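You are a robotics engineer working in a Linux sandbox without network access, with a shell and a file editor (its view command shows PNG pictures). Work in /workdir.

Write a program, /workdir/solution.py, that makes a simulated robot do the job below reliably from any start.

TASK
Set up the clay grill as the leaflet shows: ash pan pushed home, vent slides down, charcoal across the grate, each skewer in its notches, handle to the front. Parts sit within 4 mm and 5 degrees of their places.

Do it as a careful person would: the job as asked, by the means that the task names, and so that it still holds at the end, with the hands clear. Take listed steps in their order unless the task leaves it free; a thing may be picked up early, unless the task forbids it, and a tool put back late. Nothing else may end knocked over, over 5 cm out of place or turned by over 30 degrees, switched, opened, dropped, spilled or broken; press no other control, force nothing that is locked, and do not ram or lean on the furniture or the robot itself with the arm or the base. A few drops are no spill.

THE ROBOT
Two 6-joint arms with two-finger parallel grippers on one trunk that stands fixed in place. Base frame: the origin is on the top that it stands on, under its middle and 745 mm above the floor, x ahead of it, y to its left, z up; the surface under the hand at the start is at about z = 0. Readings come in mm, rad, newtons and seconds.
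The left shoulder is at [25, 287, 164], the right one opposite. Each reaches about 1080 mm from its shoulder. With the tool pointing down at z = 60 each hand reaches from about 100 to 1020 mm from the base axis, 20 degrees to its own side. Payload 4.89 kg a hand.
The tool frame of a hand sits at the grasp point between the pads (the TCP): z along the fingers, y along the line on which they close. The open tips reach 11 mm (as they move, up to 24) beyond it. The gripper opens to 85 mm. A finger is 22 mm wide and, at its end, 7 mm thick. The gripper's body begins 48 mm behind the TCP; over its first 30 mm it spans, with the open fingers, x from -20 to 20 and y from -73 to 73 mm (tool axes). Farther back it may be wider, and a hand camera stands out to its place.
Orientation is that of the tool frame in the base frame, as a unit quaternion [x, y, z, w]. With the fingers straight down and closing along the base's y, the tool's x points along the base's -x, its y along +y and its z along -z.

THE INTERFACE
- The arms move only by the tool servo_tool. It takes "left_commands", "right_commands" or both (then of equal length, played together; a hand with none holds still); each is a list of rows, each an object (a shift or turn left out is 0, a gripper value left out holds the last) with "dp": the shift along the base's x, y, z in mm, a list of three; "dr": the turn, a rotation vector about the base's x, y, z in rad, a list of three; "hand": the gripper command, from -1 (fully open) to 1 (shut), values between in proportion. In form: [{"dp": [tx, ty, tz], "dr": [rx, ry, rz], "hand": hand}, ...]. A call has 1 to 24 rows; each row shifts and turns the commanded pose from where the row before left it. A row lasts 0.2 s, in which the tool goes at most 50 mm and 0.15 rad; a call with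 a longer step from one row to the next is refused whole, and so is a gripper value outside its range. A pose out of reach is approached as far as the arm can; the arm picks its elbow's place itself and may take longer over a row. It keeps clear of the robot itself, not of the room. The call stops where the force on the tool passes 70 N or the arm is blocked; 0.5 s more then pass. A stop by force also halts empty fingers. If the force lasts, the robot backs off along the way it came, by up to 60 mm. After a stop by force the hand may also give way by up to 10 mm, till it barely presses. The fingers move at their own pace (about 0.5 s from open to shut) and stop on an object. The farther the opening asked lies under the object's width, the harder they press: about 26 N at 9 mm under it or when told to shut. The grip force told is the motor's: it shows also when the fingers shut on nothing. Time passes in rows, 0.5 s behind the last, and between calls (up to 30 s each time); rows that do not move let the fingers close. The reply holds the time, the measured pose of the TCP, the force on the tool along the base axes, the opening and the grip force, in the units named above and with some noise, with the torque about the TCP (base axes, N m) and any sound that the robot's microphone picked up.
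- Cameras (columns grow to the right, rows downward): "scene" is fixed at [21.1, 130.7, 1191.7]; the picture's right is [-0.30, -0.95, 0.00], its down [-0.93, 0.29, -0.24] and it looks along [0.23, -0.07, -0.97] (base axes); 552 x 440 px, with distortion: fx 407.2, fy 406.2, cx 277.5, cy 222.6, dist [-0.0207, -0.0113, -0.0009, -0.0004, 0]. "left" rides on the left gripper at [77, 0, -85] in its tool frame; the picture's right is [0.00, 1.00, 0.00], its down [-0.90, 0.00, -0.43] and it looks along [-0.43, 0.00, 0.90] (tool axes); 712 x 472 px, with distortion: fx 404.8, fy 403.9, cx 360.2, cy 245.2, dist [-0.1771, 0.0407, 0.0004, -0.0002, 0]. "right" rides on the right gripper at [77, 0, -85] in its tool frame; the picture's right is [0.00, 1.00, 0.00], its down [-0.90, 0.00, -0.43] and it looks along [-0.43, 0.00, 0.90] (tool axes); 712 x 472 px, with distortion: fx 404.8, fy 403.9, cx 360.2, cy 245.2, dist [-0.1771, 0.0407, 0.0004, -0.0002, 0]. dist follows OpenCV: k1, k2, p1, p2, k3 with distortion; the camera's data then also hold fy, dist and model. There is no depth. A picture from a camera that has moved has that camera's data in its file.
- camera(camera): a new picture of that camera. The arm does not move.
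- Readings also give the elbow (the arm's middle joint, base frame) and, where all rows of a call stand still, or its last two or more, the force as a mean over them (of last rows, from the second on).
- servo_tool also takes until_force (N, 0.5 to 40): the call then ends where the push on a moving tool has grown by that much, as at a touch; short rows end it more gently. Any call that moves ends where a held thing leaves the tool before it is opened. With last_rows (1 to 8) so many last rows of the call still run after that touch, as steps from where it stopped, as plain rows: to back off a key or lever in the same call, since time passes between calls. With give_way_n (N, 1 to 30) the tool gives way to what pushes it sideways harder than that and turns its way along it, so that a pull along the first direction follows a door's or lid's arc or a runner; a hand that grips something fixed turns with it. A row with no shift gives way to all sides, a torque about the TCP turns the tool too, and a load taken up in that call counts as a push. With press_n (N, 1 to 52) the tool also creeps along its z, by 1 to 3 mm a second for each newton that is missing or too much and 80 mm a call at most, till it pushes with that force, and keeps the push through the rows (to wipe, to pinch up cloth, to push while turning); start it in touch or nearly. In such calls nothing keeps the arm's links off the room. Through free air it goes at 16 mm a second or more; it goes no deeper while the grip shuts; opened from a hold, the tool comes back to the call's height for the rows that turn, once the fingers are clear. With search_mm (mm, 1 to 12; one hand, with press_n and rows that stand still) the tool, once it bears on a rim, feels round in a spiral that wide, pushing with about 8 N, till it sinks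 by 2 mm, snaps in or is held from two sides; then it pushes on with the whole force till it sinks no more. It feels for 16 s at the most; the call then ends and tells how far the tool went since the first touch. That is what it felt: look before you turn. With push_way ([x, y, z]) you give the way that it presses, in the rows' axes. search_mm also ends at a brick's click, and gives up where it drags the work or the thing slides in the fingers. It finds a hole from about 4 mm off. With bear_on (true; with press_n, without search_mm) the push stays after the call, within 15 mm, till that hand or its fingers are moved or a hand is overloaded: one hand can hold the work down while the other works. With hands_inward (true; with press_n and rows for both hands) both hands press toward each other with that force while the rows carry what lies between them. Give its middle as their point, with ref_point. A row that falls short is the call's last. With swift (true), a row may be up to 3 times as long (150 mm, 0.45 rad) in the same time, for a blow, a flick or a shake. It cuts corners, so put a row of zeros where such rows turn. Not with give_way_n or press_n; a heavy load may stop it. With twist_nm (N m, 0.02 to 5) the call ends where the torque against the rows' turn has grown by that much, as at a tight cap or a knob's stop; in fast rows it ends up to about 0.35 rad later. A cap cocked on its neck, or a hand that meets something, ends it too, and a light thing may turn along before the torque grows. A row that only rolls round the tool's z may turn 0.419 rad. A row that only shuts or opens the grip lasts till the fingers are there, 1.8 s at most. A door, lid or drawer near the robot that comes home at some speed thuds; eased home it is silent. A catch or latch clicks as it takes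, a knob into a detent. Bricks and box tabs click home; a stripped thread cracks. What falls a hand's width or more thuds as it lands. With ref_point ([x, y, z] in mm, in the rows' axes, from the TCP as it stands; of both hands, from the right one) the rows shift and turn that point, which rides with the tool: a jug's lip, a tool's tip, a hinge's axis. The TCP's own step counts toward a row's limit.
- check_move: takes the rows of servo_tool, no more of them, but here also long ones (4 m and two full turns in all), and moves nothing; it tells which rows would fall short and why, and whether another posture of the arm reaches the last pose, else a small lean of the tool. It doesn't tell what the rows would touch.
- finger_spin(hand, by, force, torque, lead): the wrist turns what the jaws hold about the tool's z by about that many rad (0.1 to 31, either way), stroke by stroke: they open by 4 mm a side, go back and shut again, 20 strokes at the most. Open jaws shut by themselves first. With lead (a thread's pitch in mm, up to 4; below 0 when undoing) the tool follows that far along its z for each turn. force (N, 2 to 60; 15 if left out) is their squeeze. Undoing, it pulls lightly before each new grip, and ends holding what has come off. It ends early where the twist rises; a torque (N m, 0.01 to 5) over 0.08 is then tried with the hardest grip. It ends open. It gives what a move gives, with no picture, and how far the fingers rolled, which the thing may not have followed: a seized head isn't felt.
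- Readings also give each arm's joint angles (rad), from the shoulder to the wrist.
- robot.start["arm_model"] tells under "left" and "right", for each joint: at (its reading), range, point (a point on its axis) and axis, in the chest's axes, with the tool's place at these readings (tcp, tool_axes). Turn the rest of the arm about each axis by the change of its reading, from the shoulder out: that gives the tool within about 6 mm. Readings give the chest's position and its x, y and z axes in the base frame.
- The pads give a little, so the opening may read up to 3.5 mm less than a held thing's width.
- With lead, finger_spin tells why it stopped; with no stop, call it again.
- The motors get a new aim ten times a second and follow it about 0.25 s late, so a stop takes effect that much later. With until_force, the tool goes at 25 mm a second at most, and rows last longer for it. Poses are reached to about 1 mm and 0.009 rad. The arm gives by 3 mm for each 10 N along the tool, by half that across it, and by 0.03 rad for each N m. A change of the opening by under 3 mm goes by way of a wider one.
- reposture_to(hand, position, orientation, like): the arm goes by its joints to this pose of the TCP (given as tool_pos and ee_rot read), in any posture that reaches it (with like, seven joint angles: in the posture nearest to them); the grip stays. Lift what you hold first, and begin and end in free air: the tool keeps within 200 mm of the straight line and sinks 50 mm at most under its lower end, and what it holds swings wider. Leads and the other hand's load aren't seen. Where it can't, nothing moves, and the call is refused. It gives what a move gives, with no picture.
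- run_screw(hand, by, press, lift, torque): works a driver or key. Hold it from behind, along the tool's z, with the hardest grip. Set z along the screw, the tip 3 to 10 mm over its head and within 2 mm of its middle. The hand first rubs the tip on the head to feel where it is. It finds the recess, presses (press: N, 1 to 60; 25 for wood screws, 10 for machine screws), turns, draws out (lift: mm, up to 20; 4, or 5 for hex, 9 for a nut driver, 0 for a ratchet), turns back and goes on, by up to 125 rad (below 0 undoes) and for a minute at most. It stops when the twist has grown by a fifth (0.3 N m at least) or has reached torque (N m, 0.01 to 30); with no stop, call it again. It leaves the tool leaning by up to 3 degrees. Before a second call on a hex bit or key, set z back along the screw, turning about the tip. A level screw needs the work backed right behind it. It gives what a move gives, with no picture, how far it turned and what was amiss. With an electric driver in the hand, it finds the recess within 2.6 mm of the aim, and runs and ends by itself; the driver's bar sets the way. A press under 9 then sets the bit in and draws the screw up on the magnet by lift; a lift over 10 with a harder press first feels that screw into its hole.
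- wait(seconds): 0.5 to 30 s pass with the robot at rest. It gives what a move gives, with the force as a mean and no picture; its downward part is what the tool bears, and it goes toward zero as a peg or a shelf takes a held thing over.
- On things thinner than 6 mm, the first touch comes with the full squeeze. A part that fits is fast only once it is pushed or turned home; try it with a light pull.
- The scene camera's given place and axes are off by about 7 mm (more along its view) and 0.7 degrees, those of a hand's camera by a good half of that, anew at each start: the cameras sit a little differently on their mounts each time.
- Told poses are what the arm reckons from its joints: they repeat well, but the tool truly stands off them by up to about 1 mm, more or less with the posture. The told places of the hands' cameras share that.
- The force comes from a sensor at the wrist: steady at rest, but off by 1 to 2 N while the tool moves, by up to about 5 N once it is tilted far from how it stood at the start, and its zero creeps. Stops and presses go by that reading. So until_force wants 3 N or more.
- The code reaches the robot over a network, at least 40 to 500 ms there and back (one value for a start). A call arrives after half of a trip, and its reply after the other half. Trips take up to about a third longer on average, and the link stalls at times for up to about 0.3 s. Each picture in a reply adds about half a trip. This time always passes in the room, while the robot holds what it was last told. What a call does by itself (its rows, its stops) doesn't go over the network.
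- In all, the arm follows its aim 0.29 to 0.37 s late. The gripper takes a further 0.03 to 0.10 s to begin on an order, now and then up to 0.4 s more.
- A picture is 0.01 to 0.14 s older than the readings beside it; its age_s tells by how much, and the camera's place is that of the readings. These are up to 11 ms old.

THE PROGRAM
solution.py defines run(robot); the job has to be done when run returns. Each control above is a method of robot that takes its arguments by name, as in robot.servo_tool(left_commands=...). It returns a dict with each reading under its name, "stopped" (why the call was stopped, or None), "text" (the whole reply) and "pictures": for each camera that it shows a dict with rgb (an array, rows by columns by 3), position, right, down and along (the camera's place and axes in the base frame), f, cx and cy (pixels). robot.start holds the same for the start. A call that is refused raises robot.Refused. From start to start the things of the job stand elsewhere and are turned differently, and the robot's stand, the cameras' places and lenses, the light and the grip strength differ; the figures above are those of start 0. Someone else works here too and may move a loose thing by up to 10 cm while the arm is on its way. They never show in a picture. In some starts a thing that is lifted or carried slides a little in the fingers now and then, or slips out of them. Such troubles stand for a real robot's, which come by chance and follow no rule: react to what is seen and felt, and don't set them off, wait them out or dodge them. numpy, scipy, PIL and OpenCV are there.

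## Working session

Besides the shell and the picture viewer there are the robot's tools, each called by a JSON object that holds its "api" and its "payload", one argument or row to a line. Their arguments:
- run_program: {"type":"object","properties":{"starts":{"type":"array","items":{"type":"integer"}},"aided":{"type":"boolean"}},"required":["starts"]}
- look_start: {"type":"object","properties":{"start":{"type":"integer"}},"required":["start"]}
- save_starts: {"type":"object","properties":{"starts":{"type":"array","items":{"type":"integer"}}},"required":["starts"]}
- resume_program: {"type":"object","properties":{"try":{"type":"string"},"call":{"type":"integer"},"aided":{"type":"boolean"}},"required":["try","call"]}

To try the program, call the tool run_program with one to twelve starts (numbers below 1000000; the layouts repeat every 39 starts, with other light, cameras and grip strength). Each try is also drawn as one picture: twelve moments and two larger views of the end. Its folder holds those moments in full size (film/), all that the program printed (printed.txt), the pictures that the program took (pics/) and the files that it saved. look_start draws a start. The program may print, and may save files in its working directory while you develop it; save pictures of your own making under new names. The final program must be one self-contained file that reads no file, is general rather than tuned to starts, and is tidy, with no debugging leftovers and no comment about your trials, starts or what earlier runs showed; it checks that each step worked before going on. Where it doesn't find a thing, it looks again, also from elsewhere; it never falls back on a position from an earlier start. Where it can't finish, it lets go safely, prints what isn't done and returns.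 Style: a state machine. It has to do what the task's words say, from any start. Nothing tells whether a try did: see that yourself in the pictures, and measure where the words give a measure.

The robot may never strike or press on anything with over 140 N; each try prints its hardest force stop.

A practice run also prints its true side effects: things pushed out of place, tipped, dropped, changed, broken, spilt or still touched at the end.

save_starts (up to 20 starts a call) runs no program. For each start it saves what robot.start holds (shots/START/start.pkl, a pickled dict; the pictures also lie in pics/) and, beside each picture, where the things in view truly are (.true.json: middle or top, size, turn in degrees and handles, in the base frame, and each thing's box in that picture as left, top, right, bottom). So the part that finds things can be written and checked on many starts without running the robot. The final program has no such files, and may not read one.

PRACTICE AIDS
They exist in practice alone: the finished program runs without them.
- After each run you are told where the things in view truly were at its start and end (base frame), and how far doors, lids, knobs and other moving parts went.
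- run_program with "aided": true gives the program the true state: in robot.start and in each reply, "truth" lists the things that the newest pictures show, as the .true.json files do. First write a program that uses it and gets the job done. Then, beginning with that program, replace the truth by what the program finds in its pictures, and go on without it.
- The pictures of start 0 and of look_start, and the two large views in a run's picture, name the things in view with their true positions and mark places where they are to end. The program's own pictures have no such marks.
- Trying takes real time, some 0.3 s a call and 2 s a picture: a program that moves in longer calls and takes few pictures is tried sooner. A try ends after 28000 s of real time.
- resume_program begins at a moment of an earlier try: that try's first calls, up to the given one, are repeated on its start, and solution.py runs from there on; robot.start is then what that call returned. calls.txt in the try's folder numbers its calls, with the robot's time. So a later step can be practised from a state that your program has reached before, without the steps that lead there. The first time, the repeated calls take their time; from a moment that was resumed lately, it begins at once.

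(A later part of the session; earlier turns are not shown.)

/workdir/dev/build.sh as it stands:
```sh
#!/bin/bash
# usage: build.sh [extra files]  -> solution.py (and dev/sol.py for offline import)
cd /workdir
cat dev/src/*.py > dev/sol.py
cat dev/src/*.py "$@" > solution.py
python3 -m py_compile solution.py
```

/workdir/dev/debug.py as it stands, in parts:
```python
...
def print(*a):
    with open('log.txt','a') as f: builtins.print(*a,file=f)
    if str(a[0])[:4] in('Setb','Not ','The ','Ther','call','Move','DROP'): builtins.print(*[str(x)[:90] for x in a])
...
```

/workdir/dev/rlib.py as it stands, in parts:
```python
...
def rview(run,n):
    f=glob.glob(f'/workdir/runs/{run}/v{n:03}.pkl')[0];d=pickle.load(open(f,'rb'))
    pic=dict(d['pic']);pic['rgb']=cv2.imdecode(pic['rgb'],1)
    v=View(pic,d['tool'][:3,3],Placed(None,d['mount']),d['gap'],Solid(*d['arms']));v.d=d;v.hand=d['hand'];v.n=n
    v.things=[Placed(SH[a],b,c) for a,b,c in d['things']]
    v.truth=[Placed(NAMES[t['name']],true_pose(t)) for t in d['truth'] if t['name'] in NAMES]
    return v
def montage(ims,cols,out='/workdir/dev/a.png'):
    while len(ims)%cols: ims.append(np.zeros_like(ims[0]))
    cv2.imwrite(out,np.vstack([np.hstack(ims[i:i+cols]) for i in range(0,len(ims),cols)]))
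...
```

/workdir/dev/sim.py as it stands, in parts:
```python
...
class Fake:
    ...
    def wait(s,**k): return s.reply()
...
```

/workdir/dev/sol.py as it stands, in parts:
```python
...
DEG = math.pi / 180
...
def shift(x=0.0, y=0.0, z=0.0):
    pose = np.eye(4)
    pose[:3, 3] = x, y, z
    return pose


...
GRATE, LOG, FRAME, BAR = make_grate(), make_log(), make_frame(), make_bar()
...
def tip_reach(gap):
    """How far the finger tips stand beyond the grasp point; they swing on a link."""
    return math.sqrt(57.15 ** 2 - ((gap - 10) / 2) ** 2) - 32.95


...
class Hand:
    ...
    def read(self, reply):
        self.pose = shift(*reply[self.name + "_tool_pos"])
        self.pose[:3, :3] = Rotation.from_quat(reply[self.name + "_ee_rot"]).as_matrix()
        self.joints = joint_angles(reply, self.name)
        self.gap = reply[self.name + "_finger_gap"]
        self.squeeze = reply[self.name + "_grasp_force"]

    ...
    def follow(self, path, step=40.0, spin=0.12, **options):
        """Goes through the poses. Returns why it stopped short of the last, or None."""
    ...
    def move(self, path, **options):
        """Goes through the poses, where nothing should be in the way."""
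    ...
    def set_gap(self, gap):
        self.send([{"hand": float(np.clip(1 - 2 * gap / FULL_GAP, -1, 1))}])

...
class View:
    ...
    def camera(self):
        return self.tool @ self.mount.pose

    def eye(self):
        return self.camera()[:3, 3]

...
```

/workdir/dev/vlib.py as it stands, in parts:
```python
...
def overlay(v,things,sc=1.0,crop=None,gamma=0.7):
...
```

```bash
cd /workdir; for s in 22 5; do echo == $s; grep -v "rim frame s=\|grill s=\|log s=\|pan s=\|slide s=\|grate s=\|skewer s=" runs/056_start$s/log.txt | sed -n '/DROP/,$p' | cut -c1-185 | head -38; done
```

```text
== 22
Setback: DROP
   MOVED sight_grill notched bar [601.0, -206.0, 8.0] 60.0 tilt 0
[78 t=181] sight_grill up to v22 [] ['notched bar']
[86 t=192] inspect up to v26 ['notched bar vs truth [0.4 0.  0. ] yaw 0.0 tilt 0.0/0'] []
   found [('notche', 601, -206, 60)] cpu 2.0
[86 t=192] PLAN notched bar at [503.9 369.8   0. ] -> back bar left lean 0 x [-1.  0. -0.] open 30 cost 4.1 cpu 4.4
    fit v[27] notched bar s=0.81 last=[0.81, 272.4] d=[ 0.  -0.2  0.9] r=[ 0.  0. -0.] vs truth [ 0.9 -0.4  0.9] yaw 0.1 tilt 0.0/0
    fit v[27, 28] notched bar s=0.78 last=[0.77, 185.46] d=[ 0.2 -0.3  1.1] r=[0. 0. 0.] vs truth [ 1.1 -0.7  2. ] yaw 0.1 tilt 0.0/0
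    gap 11.9 36.1
    fit v[29] notched bar held s=0.85 last=[0.85, 96.81] d=[0.2 0.  0. ] r=[ 0.2  0.5 -0. ] vs truth [-0.5 -2.2  3.2] yaw -0.1 tilt 0.6/0
      stop: stopped in row 9 (left hand): touch [ 0.8 -0.7  0.9] at [0.6 0.7 3.6] [-0.1 -0.2 -0. ] []
    seated off [0.6 0.7 3.6] [-0.1 -0.2 -0. ] squeeze 35.9 tries 0
    fit v[30, 31] notched bar s=0.93 last=[0.81, 232.77] d=[0.5 1.4 1.2] r=[-0.  -0.2 -0.1] vs truth [ 0.2 -0.5  1.2] yaw -0.1 tilt 0.2/0
    VERIFY back bar [-0.5  1.7  0.9] [ 0.2 -0.  -0.1]
[112 t=247] PLAN notched bar at [ 601.4 -206.     0. ] -> front bar right lean 0 x [ 1. -0. -0.] open 30 cost 4.2 cpu 2.5
    fit v[32] notched bar s=0.83 last=[0.83, 306.77] d=[-0.2  0.1  0.5] r=[ 0.  0. -0.] vs truth [0.2 0.1 0.5] yaw -0.0 tilt 0.0/0
    fit v[32, 33] notched bar s=0.86 last=[0.88, 237.7] d=[ 0.1 -0.1  0.7] r=[0. 0. 0.] vs truth [0.3 0.  1.2] yaw -0.0 tilt 0.0/0
    gap 11.9 35.9
Setback: DROP
[134 t=298] sight_grill up to v34 [] ['notched bar']
    fit v[35, 36, 37, 38] notched bar s=0.88 last=[0.84, 52.75] d=[ 0.1 -2.1 -0. ] r=[-0.   0.3  0.2] vs truth [ 0.  -0.8  1.1] yaw 0.2 tilt 0.1/0
[145 t=320] inspect up to v38 ['notched bar vs truth [-0.3  0.1  0. ] yaw 0.1 tilt 0.0/0'] []
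   found [('notche', 600, -208, 120)] cpu 3.1
[145 t=320] PLAN notched bar at [ 599.7 -207.9    0. ] -> front bar left lean 0 x [ 1. -0. -0.] open 30 cost 4.3 cpu 2.1
    fit v[39] notched bar s=0.99 last=[0.99, 267.89] d=[ 0.4 -1.   1.2] r=[ 0.   0.  -0.1] vs truth [ 0.  -0.9  1.2] yaw 0.0 tilt 0.0/0
    fit v[39, 40] notched bar s=0.88 last=[0.83, 226.8] d=[-0.2  0.2  0.9] r=[0. 0. 0.] vs truth [-0.2 -0.6  2.1] yaw 0.0 tilt 0.0/0
    gap 11.9 35.2
    fit v[41] notched bar held s=0.87 last=[0.87, 94.19] d=[ 0.1 -0.1 -0.3] r=[0.1 0.3 0.1] vs truth [0.3 0.3 2.2] yaw 0.2 tilt 0.2/0
      stop: stopped in row 6 (left hand): touch [ 0.8 -0.8 -0.8] at [-0.2  0.5  7.3] [0.  0.2 0. ] []
    not seated, try 1
    fit v[42] notched bar held s=0.96 last=[0.96, 94.2] d=[ 0.1  0.  -0.2] r=[ 0.   0.2 -0. ] vs truth [-0.4 -0.2  2. ] yaw 0.2 tilt 0.3/1
      stop: stopped in row 9 (left hand): touch [ 0.6 -0.9  0.5] at [-0.  -0.1  2.5] [ 0.   0.1 -0.1] []
    seated off [-0.  -0.1  2.5] [ 0.   0.1 -0.1] squeeze 36.1 tries 1
    fit v[43, 44] notched bar s=0.78 last=[0.76, 219.96] d=[-1.   0.7  1.1] r=[-0.1  0.3  0. ] vs truth [ 0.3 -1.4  1.1] yaw 0.0 tilt 0.3/0
    VERIFY front bar [0.2 0.2 0.8] [-0.3 -0.1 -0. ]
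The grill is set up.
calls 177 pics 44 time 388.3 cpu 55.372657397
== 5
Setback: DROP
   MOVED sight_grill notched bar [629.0, -159.0, 6.0] -60.0 tilt 90
[124 t=246] sight_grill up to v34 [] ['notched bar']
    fit v[35, 36, 37, 38] notched bar s=0.96 last=[0.0, 0.0] d=[ 0.2  0.2 -0.5] r=[0.1 0.3 0. ] vs truth [-0.9  0.   0.2] yaw 0.2 tilt 0.3/0
[132 t=256] inspect up to v38 ['notched bar vs truth [ 0.3 -0.4  1.1] yaw 0.4 tilt 100.9/90'] []
   found [('notche', 636, -155, 120)] cpu 47.9
[132 t=256] PLAN notched bar at [ 636.  -155.4    8.6] -> [ 640.  -313.2] right lean 90 x [-1.  0. -0.] open 30 cost 29.0 cpu 14.0
    fit v[39] notched bar s=0.71 last=[0.71, 206.74] d=[ 0.5  0.3 -2.1] r=[-0.6  1.4  0. ] vs truth [ 0.7 -0.1 -0.8] yaw 0.4 tilt 99.5/90
    fit v[39, 40] notched bar s=0.63 last=[0.64, 125.6] d=[ 0.6 -0.9 -0.8] r=[ 0.2 -0.3  0. ] vs truth [ 1.3 -0.9 -1.7] yaw 0.4 tilt 99.8/90
      stop: stopped in row 8 (right hand): touch [-0.3 -0.7  1.4] at  []
    gap 16.4 36.0
      stop: stopped in row 13 (right hand): touch [0.  0.1 0.8] at [ 1.2 -0.4 -0.3] [-0.1 -0.1 -0.2] []
    seated off [ 1.2 -0.4 -0.3] [-0.1 -0.1 -0.2] squeeze 35.4 tries 0
   MOVED sight_grill notched bar [635.0, -308.0, 6.0] -120.0 tilt 90
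[152 t=319] sight_grill up to v41 [] []
[152 t=319] PLAN notched bar at [ 640.  -313.2    6. ] -> front bar right lean 38 x [-0.  -0.8 -0.6] open 58.6 cost 19.0 cpu 0.7
    fit v[42] notched bar s=0.69 last=[0.69, 200.59] d=[ 1.   1.2 -0.7] r=[ 1.2  3.3 -0.1] vs truth [-0.9  0.  -0.2] yaw -0.1 tilt 86.6/90
    fit v[42, 43] notched bar s=0.75 last=[0.75, 222.73] d=[ 0.8 -0.6  0.1] r=[-1.6 -3.2  0.3] vs truth [-0.1 -0.6 -0.6] yaw 0.2 tilt 90.1/90
Setback: the fingers read 0.0 mm on the notched bar
   MOVED sight_grill notched bar [642.0, -311.0, 6.0] -121.0 tilt 90
[166 t=343] sight_grill up to v44 [] ['notched bar']
    fit v[45, 46, 47, 48] notched bar s=0.00 last=[0.0, 0.0] d=[0. 0. 0.] r=[0. 0. 0.] vs truth [-0.5  0.3  0.7] yaw 0.1 tilt 0.6/0
[174 t=354] inspect up to v48 ['notched bar vs truth [-0.5 -0.6 -0.4] yaw 0.5 tilt 88.4/90'] []
   found [('notche', 648, -316, 60)] cpu 46.8
[174 t=354] PLAN notched bar at [ 648.3 -315.7    5.4] -> front bar right lean 38 x [-0.  -0.8 -0.6] open 58.6 cost 19.1 cpu 0.5
    fit v[49] notched bar s=0.82 last=[0.82, 196.67] d=[ 1.2 -0.4 -0.6] r=[-1.3 -1.7 -0. ] vs truth [ 0.6 -1.  -1.3] yaw 0.5 tilt 90.5/90
    fit v[49, 50] notched bar s=0.81 last=[0.8, 221.45] d=[-1.1  0.6  1.5] r=[-0.2  0.1 -0.1] vs truth [-0.5 -0.4  0.2] yaw 0.3 tilt 90.5/90
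Setback: the fingers read 0.0 mm on the notched bar
   MOVED sight_grill notched bar [646.0, -320.0, 6.0] -119.0 tilt 90
[188 t=404] sight_grill up to v51 [] ['notched bar']
    fit v[52, 53, 54, 55] notched bar s=0.00 last=[0.0, 0.0] d=[0. 0. 0.] r=[0. 0. 0.] vs truth [-0.1  0.1  0.7] yaw 0.1 tilt 0.6/0
[196 t=415] inspect up to v55 ['notched bar vs truth [-0.5  0.2 -0.5] yaw -0.1 tilt 88.5/90'] []
   found [('notche', 653, -324, 61)] cpu 45.3
[196 t=415] PLAN notched bar at [ 652.5 -323.7    5.3] -> front bar right lean 45 x [-0.  -0.7 -0.7] open 58.6 cost 19.8 cpu 0.4
    fit v[56] notched bar s=0.66 last=[0.66, 197.87] d=[ 1.4 -0.7 -1.3] r=[-0.8 -1.2  0. ] vs truth [ 0.9 -0.5 -2. ] yaw -0.1 tilt 89.9/90
    fit v[56, 57] notched bar s=0.77 last=[0.78, 217.56] d=[-1.3  0.8  2.8] r=[-0.6 -0.5 -0.1] vs truth [-0.3  0.3  0.6] yaw -0.2 tilt 90.6/90
Setback: the fingers read 0.0 mm on the notched bar
   MOVED sight_grill notched bar [656.0, -321.0, 6.0] -122.0 tilt 90
```

```bash
cd /workdir/dev; cat > t40.py <<'E'
from rlib import *
v=rview('056_start5',43);w=rview('056_start5',40)
montage([overlay(v,[t for t in v.things if t.shape is BAR],1.6),overlay(w,[],1.6)],1)
E
OMP_NUM_THREADS=1 python3 t40.py
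```

```text
(no output)
```

View /workdir/dev/a.png

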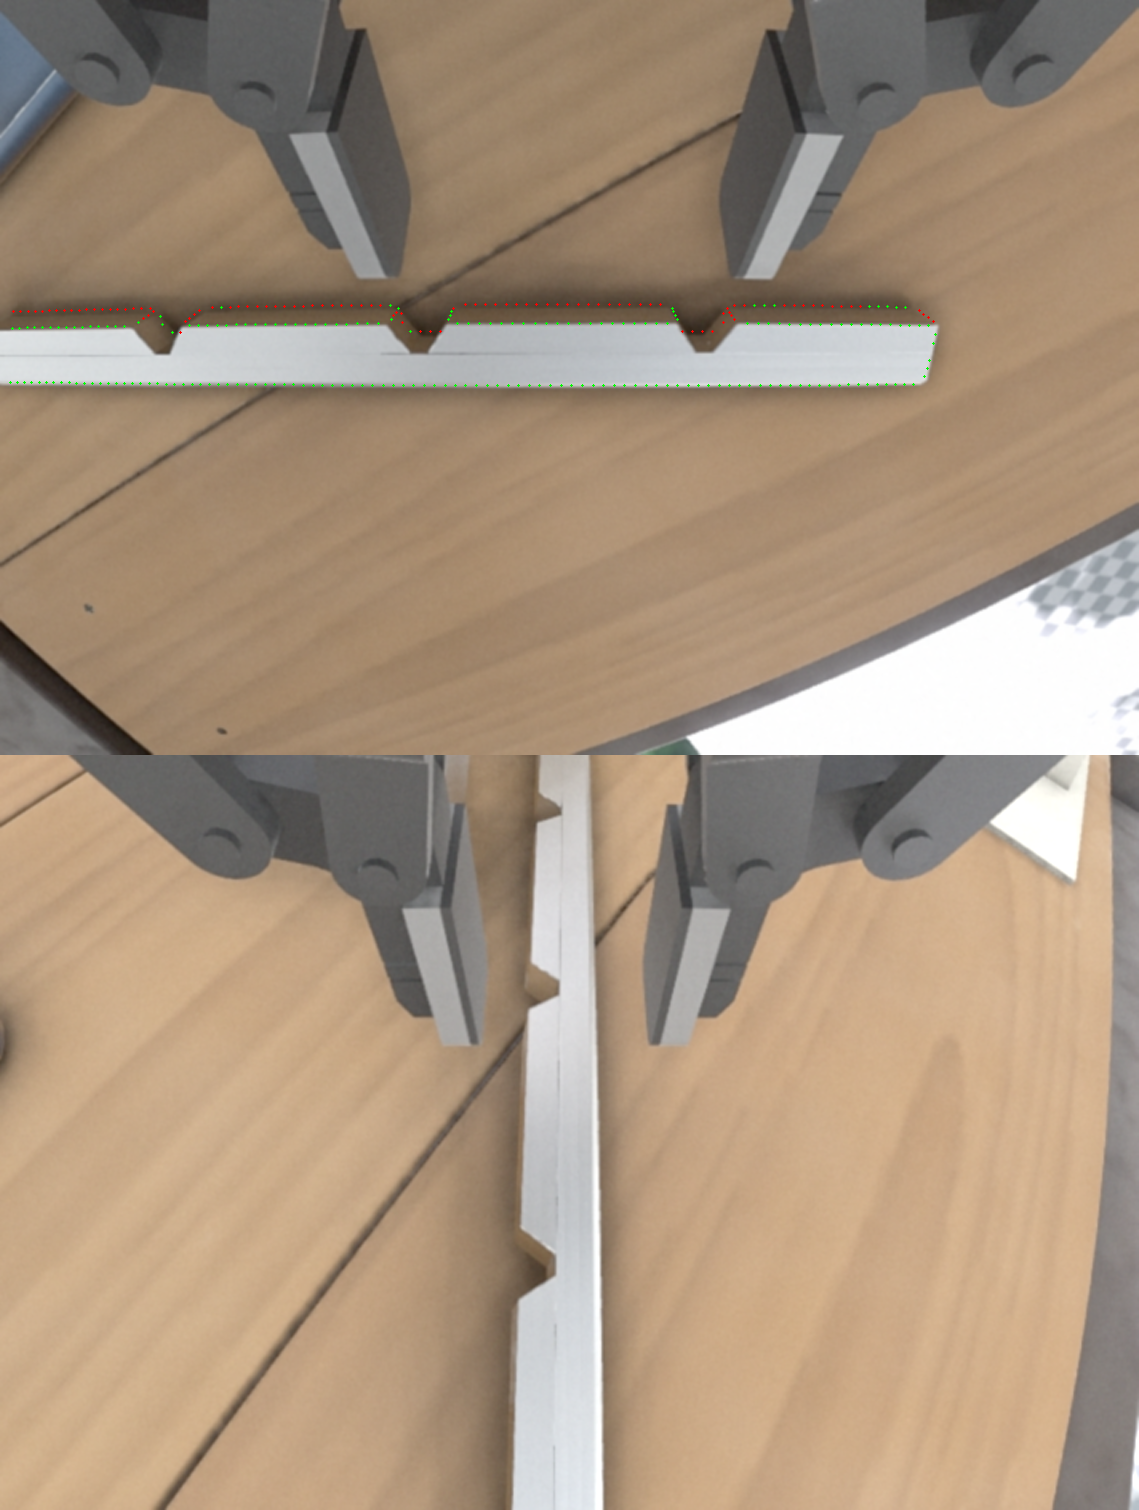

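```bash
cd /workdir; sed -n 1,66p dev/src/40_hand.py; sed -n 145,156p runs/056_start5/calls.txt | cut -c1-150; sed -n 1,36p dev/src/30_arm.py
```

```text
# ---------------------------------------------------------------------------------- moving a hand

MARGIN = 18.0


class Setback(Exception):
    """A step has not gone as planned; the job may still go on."""


class Hand:
    """One arm with its gripper and its camera."""

    def __init__(self, robot, name):
        self.robot, self.name = robot, name
        self.arm = Linkage(robot.start, name)
        self.mount = Placed(None, CAMERA_MOUNT)
        self.load, self.held_gap = None, 0.0
        self.read(robot.start)
        self.aim = self.pose

    def read(self, reply):
        self.pose = shift(*reply[self.name + "_tool_pos"])
        self.pose[:3, :3] = Rotation.from_quat(reply[self.name + "_ee_rot"]).as_matrix()
        self.joints = joint_angles(reply, self.name)
        self.gap = reply[self.name + "_finger_gap"]
        self.squeeze = reply[self.name + "_grasp_force"]

    def send(self, rows, **options):
        reply = self.robot.servo_tool(**{self.name + "_commands": rows}, **options)
        self.read(reply)
        return reply["stopped"]

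    def follow(self, path, step=40.0, spin=0.12, **options):
        """Goes through the poses. Returns why it stopped short of the last, or None."""
        poses = [self.aim]
        for goal in path:
            start = poses[-1]
            distance, angle = apart(start, goal)
            count = max(1, math.ceil(distance / step), math.ceil(angle / spin))
            poses += [between(start, goal, (i + 1) / count) for i in range(count)]
        for first in range(0, len(poses) - 1, 24):
            part = poses[first:first + 25]
            steps = [difference(*pair) for pair in zip(part, part[1:])]
            stop = self.send([{"dp": dp.tolist(), "dr": dr.tolist()} for dp, dr in steps], **options)
            distance, angle = apart(self.pose, part[-1])
            if stop or distance > 6 or angle > 0.06:
                self.aim = self.pose
                return stop or "the arm fell short"
            self.aim = part[-1]
        return None

    def move(self, path, **options):
        """Goes through the poses, where nothing should be in the way."""
        stop = self.follow(path, **options)
        if stop:
            raise Setback(f"the {self.name} hand stopped on its way: {stop}")
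        step, spin = difference(self.aim, self.pose)
        aim = turn(spin * (np.abs(spin) > 0.009), 1) @ self.aim
        aim[:3, 3] = self.aim[:3, 3] + step * (np.abs(step) > 1.0)
        self.aim = aim

    def feel_to(self, path, step, target):
        """Goes through the poses slowly, and no farther than to a touch."""
        stop = self.follow(path, step=step, until_force=7)
145 306.4 s servo_tool
146 309.6 s servo_tool
147 310.7 s servo_tool
148 312.2 s servo_tool
149 313.3 s servo_tool
150 314.6 s servo_tool
151 318.9 s servo_tool
152 319.0 s camera
153 320.7 s servo_tool
154 325.5 s servo_tool
155 325.6 s camera
156 327.1 s servo_tool


# ------------------------------------------------------------------------------- the robot's body

FULL_GAP = 85.0
DOWN = turn(Y, math.pi)
LINK_BEADS = block_diag(*(np.linspace((1, 0), (0, 1), count) for count in (4, 4, 14, 4, 12, 5, 4, 4)))


def tip_reach(gap):
    """How far the finger tips stand beyond the grasp point; they swing on a link."""
    return math.sqrt(57.15 ** 2 - ((gap - 10) / 2) ** 2) - 32.95


def finger_joints(gap):
    """The finger tip's reach, and the ends of one finger's outer and inner link."""
    half, tip = gap / 2, tip_reach(gap)
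    outer = np.array([[0, half + 24, tip - 45], [0, 56 + 0.1 * gap, -60 - 0.32 * gap]])
    inner = np.array([[0, half + 8, tip - 44], [0, 13, -70]])
    return tip, outer, inner


def finger_pads(gap):
    tip = tip_reach(gap)
    return doubled(box(11, (gap / 2, gap / 2 + 7), (tip - 37.5, tip)))


def finger_mounts(gap):
    """What carries the pads, as the hand's own camera has it in the way."""
    tip, outer, inner = finger_joints(gap)
    back = box(7.5, (gap / 2 + 7, gap / 2 + 13.5), (tip - 40, tip - 4))
    knuckle = box(14, (gap / 2, gap / 2 + 32), (tip - 56, tip - 37))
    return doubled(back + knuckle + beam(*outer, 14, 8) + beam(*inner, 19.5, 7))


@functools.lru_cache(maxsize=200)
```

```bash
cd /workdir/dev; cat > exp_flip.py <<'E'


def run(robot):
    class H(Hand):
        def __init__(s): s.robot,s.name=robot,'right';s.read(robot.wait(seconds=0.5));s.aim=s.pose
    hand=H();h=np.array([0.866,-0.5,0])
    def truth():
        r=robot.camera(camera='right');t=min((t for t in r['truth'] if t['name']=='notched bar'),key=lambda t:t['centre'][2])
        print(t['centre'],t['yaw'],t['tilt']);return t
    def pose(p,gap):
        R=np.eye(4);R[:3,1]=-h;R[:3,2]=-Z;R[:3,0]=np.cross(R[:3,1],R[:3,2])
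        if R[0,0]>0: R[:3,:2]*=-1
        R[:3,3]=p+Z*tip_reach(gap);return R
    c=np.array([635,-308,0.]);G=44
    hand.move([shift(z=250)@pose(c,G),shift(z=80)@pose(c,G)]);hand.set_gap(G)
    for q,run_,rise in ((8,17,9.5),(9,24,9),(9,13,9)):
        t=truth();c=np.array([*t['centre'][:2],0.]);a=t['yaw']*DEG;n=np.array([-math.sin(a),math.cos(a),0]);h=n*np.sign(n@h)
        if t['tilt']<45: break
        p=c+h*(G/2-8)
        hand.move([pose(p-5*h+60*Z,G),pose(p-5*h+q*Z,G)],step=10)
        print(hand.follow([pose(p+q*Z,G),pose(p+run_*h+(q+rise)*Z,G),pose(p+(run_+6)*h+(q+rise)*Z,G)],step=2,until_force=8))
        hand.move([shift(z=70)@hand.aim])
    truth()
E
./build.sh dev/exp_flip.py
```

```text
(no output)
```

{"api": "resume_program", "payload": {
  "try": "056_start5",
  "call": 152,
  "aided": true
}}

```text
start 5: the program ran to its end; ended at 349 s after 16 calls; force stops 0; side effects: none; picture: runs/057_start5/film.png
truly, at the start (base frame, mm): clay grill middle [477.0, 42.0, 58.0], turned -90.0 degrees; ash pan middle [303.0, 18.0, 15.0], turned -176.0 degrees; fire grate middle [283.0, 392.0, 11.0], turned 102.0 degrees; charcoal log middle [283.0, -177.0, 18.0], turned 39.0 degrees; charcoal log middle [195.0, -290.0, 18.0], turned 112.0 degrees; charcoal log middle [277.0, -405.0, 18.0], turned 79.0 degrees; vent slide middle [387.0, -151.0, 22.0], turned -122.0 degrees; vent slide middle [550.0, -133.0, 22.0], turned 179.0 degrees; rim frame middle [444.0, 331.0, 13.0], turned -91.0 degrees; notched bar middle [557.0, 330.0, 8.0], turned -90.0 degrees; notched bar middle [610.0, -131.0, 8.0], turned -91.0 degrees; dumpling skewer middle [443.0, -330.0, 18.0], turned -85.0 degrees; leek skewer middle [447.0, -381.0, 16.0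], turned -85.0 degrees; meatball skewer middle [439.0, -278.0, 18.0], turned -85.0 degrees; leaflet middle [683.0, 258.0, 133.0], turned -92.0 degrees; square dish middle [444.0, -330.0, 6.0], turned -85.0 degrees
truly, at the end (base frame, mm): clay grill middle [477.0, 42.0, 58.0], turned -90.0 degrees; ash pan middle [303.0, 18.0, 15.0], turned -176.0 degrees; fire grate middle [283.0, 392.0, 11.0], turned 102.0 degrees; charcoal log middle [283.0, -177.0, 18.0], turned 39.0 degrees; charcoal log middle [195.0, -290.0, 18.0], turned 112.0 degrees; charcoal log middle [277.0, -405.0, 18.0], turned 79.0 degrees; vent slide middle [387.0, -151.0, 22.0], turned -122.0 degrees; vent slide middle [550.0, -133.0, 22.0], turned 179.0 degrees; rim frame middle [478.0, 43.0, 116.0], turned -90.0 degrees; notched bar middle [533.0, 42.0, 127.0], turned -90.0 degrees; notched bar middle [650.0, -317.0, 6.0], turned -120.0 degrees; dumpling skewer middle [443.0, -330.0, 18.0], turned -85.0 degrees; leek skewer middle [447.0, -381.0, 16.0], turned -85.0 degrees; meatball skewer middle [439.0, -278.0, 18.0], turned -85.0 degrees; square dish middle [444.0, -330.0, 6.0], turned -85.0 degrees
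[635.0, -308.0, 6.0] -120.0 90
None
[641.0, -312.0, 6.0] -120.0 90
None
[649.0, -316.0, 6.0] -120.0 90
None
[650.0, -317.0, 6.0] -120.0 90
```

```bash
cd /workdir && ls && ls dev dev/src && diff -r dev/src dev/src_054 | head -150; cat dev/build.sh; wc -l dev/src/*
```

```text
__pycache__
dev
pics
runs
shots
solution.py
start0
dev:
a.png
b.png
base.py
build.sh
c1.py
c2.py
c3.py
cases.pkl
cases.py
charts0.pkl
charts1.pkl
d1.py
d2.py
d3.py
debug.py
dims.py
dr.py
drops.py
dst.py
e1.py
e2.py
e3.py
e4.py
e5.py
e6.py
e7.py
ed.py
exp_flip.py
exp_log.py
exp_stick.py
fin.py
fitlib.py
fr.py
g1.py
grid.py
h1.py
h2.py
h3.py
h4.py
h5.py
h6.py
h7.py
h8.py
h9.py
hx.py
k1.py
k2.py
l1.py
l2.py
lay.py
leafs.py
lf.py
lf0.txt
lf1.txt
lf2.py
lf3.py
lf4.py
lf5.py
lf6.py
lf_013_start4.npy
lf_014_start1.npy
lf_016_start15.npy
lf_016_start18.npy
lf_016_start5.npy
lf_017_start21.npy
lf_017_start8.npy
lf_018_start2.npy
lf_018_start35.npy
lf_018_start6.npy
lf_019_start0.npy
lf_019_start19.npy
lf_019_start3.npy
lf_019_start37.npy
lf_026_start23.npy
lf_026_start29.npy
lf_026_start32.npy
lf_026_start38.npy
lf_026_start7.npy
lf_026_start9.npy
lf_031_start10.npy
lf_031_start11.npy
lf_031_start13.npy
lf_031_start14.npy
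lf_031_start16.npy
lf_031_start17.npy
lf_032_start20.npy
lf_032_start24.npy
lf_032_start25.npy
lf_032_start26.npy
lf_032_start27.npy
lf_032_start28.npy
lf_033_start31.npy
lf_033_start33.npy
lf_033_start36.npy
lf_033_start52.npy
lf_033_start56.npy
lf_033_start63.npy
lf_034_start43.npy
lf_035_start39.npy
lf_035_start44.npy
lf_035_start46.npy
lf_035_start58.npy
lf_038_start47.npy
lf_038_start48.npy
lf_038_start49.npy
lf_038_start77.npy
lf_038_start80.npy
lf_039_start116.npy
lf_039_start78.npy
lf_039_start79.npy
lf_039_start81.npy
lf_039_start82.npy
lf_039_start83.npy
lf_039_start84.npy
lf_039_start85.npy
lf_039_start86.npy
lf_039_start87.npy
lf_039_start88.npy
lf_039_start89.npy
lf_046_start100.npy
lf_046_start101.npy
lf_046_start90.npy
lf_046_start91.npy
lf_046_start92.npy
lf_046_start93.npy
lf_046_start94.npy
lf_046_start95.npy
lf_046_start96.npy
lf_046_start97.npy
lf_046_start98.npy
lf_046_start99.npy
lf_050_start102.npy
lf_050_start103.npy
lf_050_start104.npy
lf_050_start105.npy
lf_050_start106.npy
lf_050_start107.npy
lf_050_start108.npy
lf_050_start109.npy
lf_050_start110.npy
lf_050_start111.npy
lf_050_start112.npy
lf_050_start113.npy
lg.py
lg2.py
m1.png
m1.py
misplace.py
misplace2.py
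misplace3.py
mont.py
mounts0.pkl
mounts1.pkl
mv.py
mv2.py
n1.py
n2.py
n2_a.pkl
n2_b.pkl
n2_c.pkl
n2_d.pkl
n2_e.pkl
n2_old.pkl
n3.py
n4.py
n5.py
n6.py
o1.py
o1.txt
o2.txt
only.py
ortho.py
p1.py
p2.py
p2.txt
p3.py
p4.py
p4a.txt
p4b.txt
par5.pkl
pl.py
q1.py
q2.py
r1.py
r2.py
r3.py
rect.py
rlib.py
s1.py
s1.txt
s2.py
s2.txt
s3.py
s4.py
sb.py
sb0.txt
sb1.txt
sb2.py
sidebar.py
sim.py
sim0.txt
sim1.txt
slidetest.py
sol.py
solution_clean_050.py
src
src_018
src_019
src_026
src_033
src_037
src_040
src_050
src_053
src_054
suspect.py
t1.py
t2.py
t29.py
t3.py
t38.py
t40.py
t_self.py
top.py
unused.py
v1.py
v2.py
v3.py
v4.py
v5.py
v6.py
v7.py
v8.py
v9.py
var_a.py
var_b.py
var_base.py
var_c.py
var_weak.py
vlib.py
w1.py
w1a.pkl
w1b.pkl
w2.py
w3.py
w4.py
w4a.txt
w4b.txt
w5.py
w6.py

dev/src:
10_geometry.py
20_shapes.py
30_arm.py
40_hand.py
50_vision.py
60_workshop.py
62_plan.py
70_job.py
diff -r dev/src/62_plan.py dev/src_054/62_plan.py
46,56d45
< def bar_grips():
<     """Grips from above and, for a bar that has fallen on its side, across it and on the ends of a tooth."""
<     grips = []
<     for x, cost in ((-22, 0), (22, 1), (-44, 3), (44, 4)):
<         grips += grips_at(BAR, (x, 0, 2.5), 0, (-20, 0, 12, 24, 34), 12, 5, cost, spare=(18, 10))
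<     for side in (-1, 1):
<         grips += grips_at(BAR, (-22, 3.5 * side, 8), 0, (0, 20), 16, cost=6, roll=90 * side, spare=(14, 7))
<         grips += grips_at(BAR, (33 * side, 10.6, 8.3), -90, (-22, -30, -38, -45), 52.6, cost=12, spare=(6,))
<     return grips
< 
< 
77c66,67
<     BAR: bar_grips(),
---
>     BAR: [grip for x, cost in ((-22, 0), (22, 1), (-44, 3), (44, 4))
>           for grip in grips_at(BAR, (x, 0, 2.5), 0, (-20, 0, 12, 24, 34), 12, 5, cost, spare=(18, 10))],
98,100d87
< # A toppled bar whose teeth can't be reached is first laid elsewhere, still on its side.
< LIES = {BAR: [shift(z=6) @ turn(X, side * math.pi / 2) for side in (-1, 1)]}
< 
279,280c266
<         shop, shape, toppled = self.shop, thing.shape, thing.pose[2, 2] < 0.7
<         lies = [shift(), *(LIES.get(shape, ()) if toppled else ())]
---
>         shop, shape = self.shop, thing.shape
287,288c273,274
<             for yaw, lie in itertools.product(np.arange(0, 360 // len(shape.turns), 30) * DEG, lies):
<                 pose = standing(x, y, yaw, shape.height) @ lie
---
>             for yaw in np.arange(0, 360 // len(shape.turns), 30) * DEG:
>                 pose = standing(x, y, yaw, shape.height)
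292c278
<                     tips = [pose @ tip @ inverse(pose) for tip in TIPS.get(shape, ()) if toppled]
---
>                     tips = [pose @ tip @ inverse(pose) for tip in TIPS.get(shape, ()) if thing.pose[2, 2] < 0.7]
#!/bin/bash
# usage: build.sh [extra files]  -> solution.py (and dev/sol.py for offline import)
cd /workdir
cat dev/src/*.py > dev/sol.py
cat dev/src/*.py "$@" > solution.py
python3 -m py_compile solution.py
   197 dev/src/10_geometry.py
   193 dev/src/20_shapes.py
   151 dev/src/30_arm.py
   238 dev/src/40_hand.py
   453 dev/src/50_vision.py
   174 dev/src/60_workshop.py
   362 dev/src/62_plan.py
   533 dev/src/70_job.py
  2301 total
```

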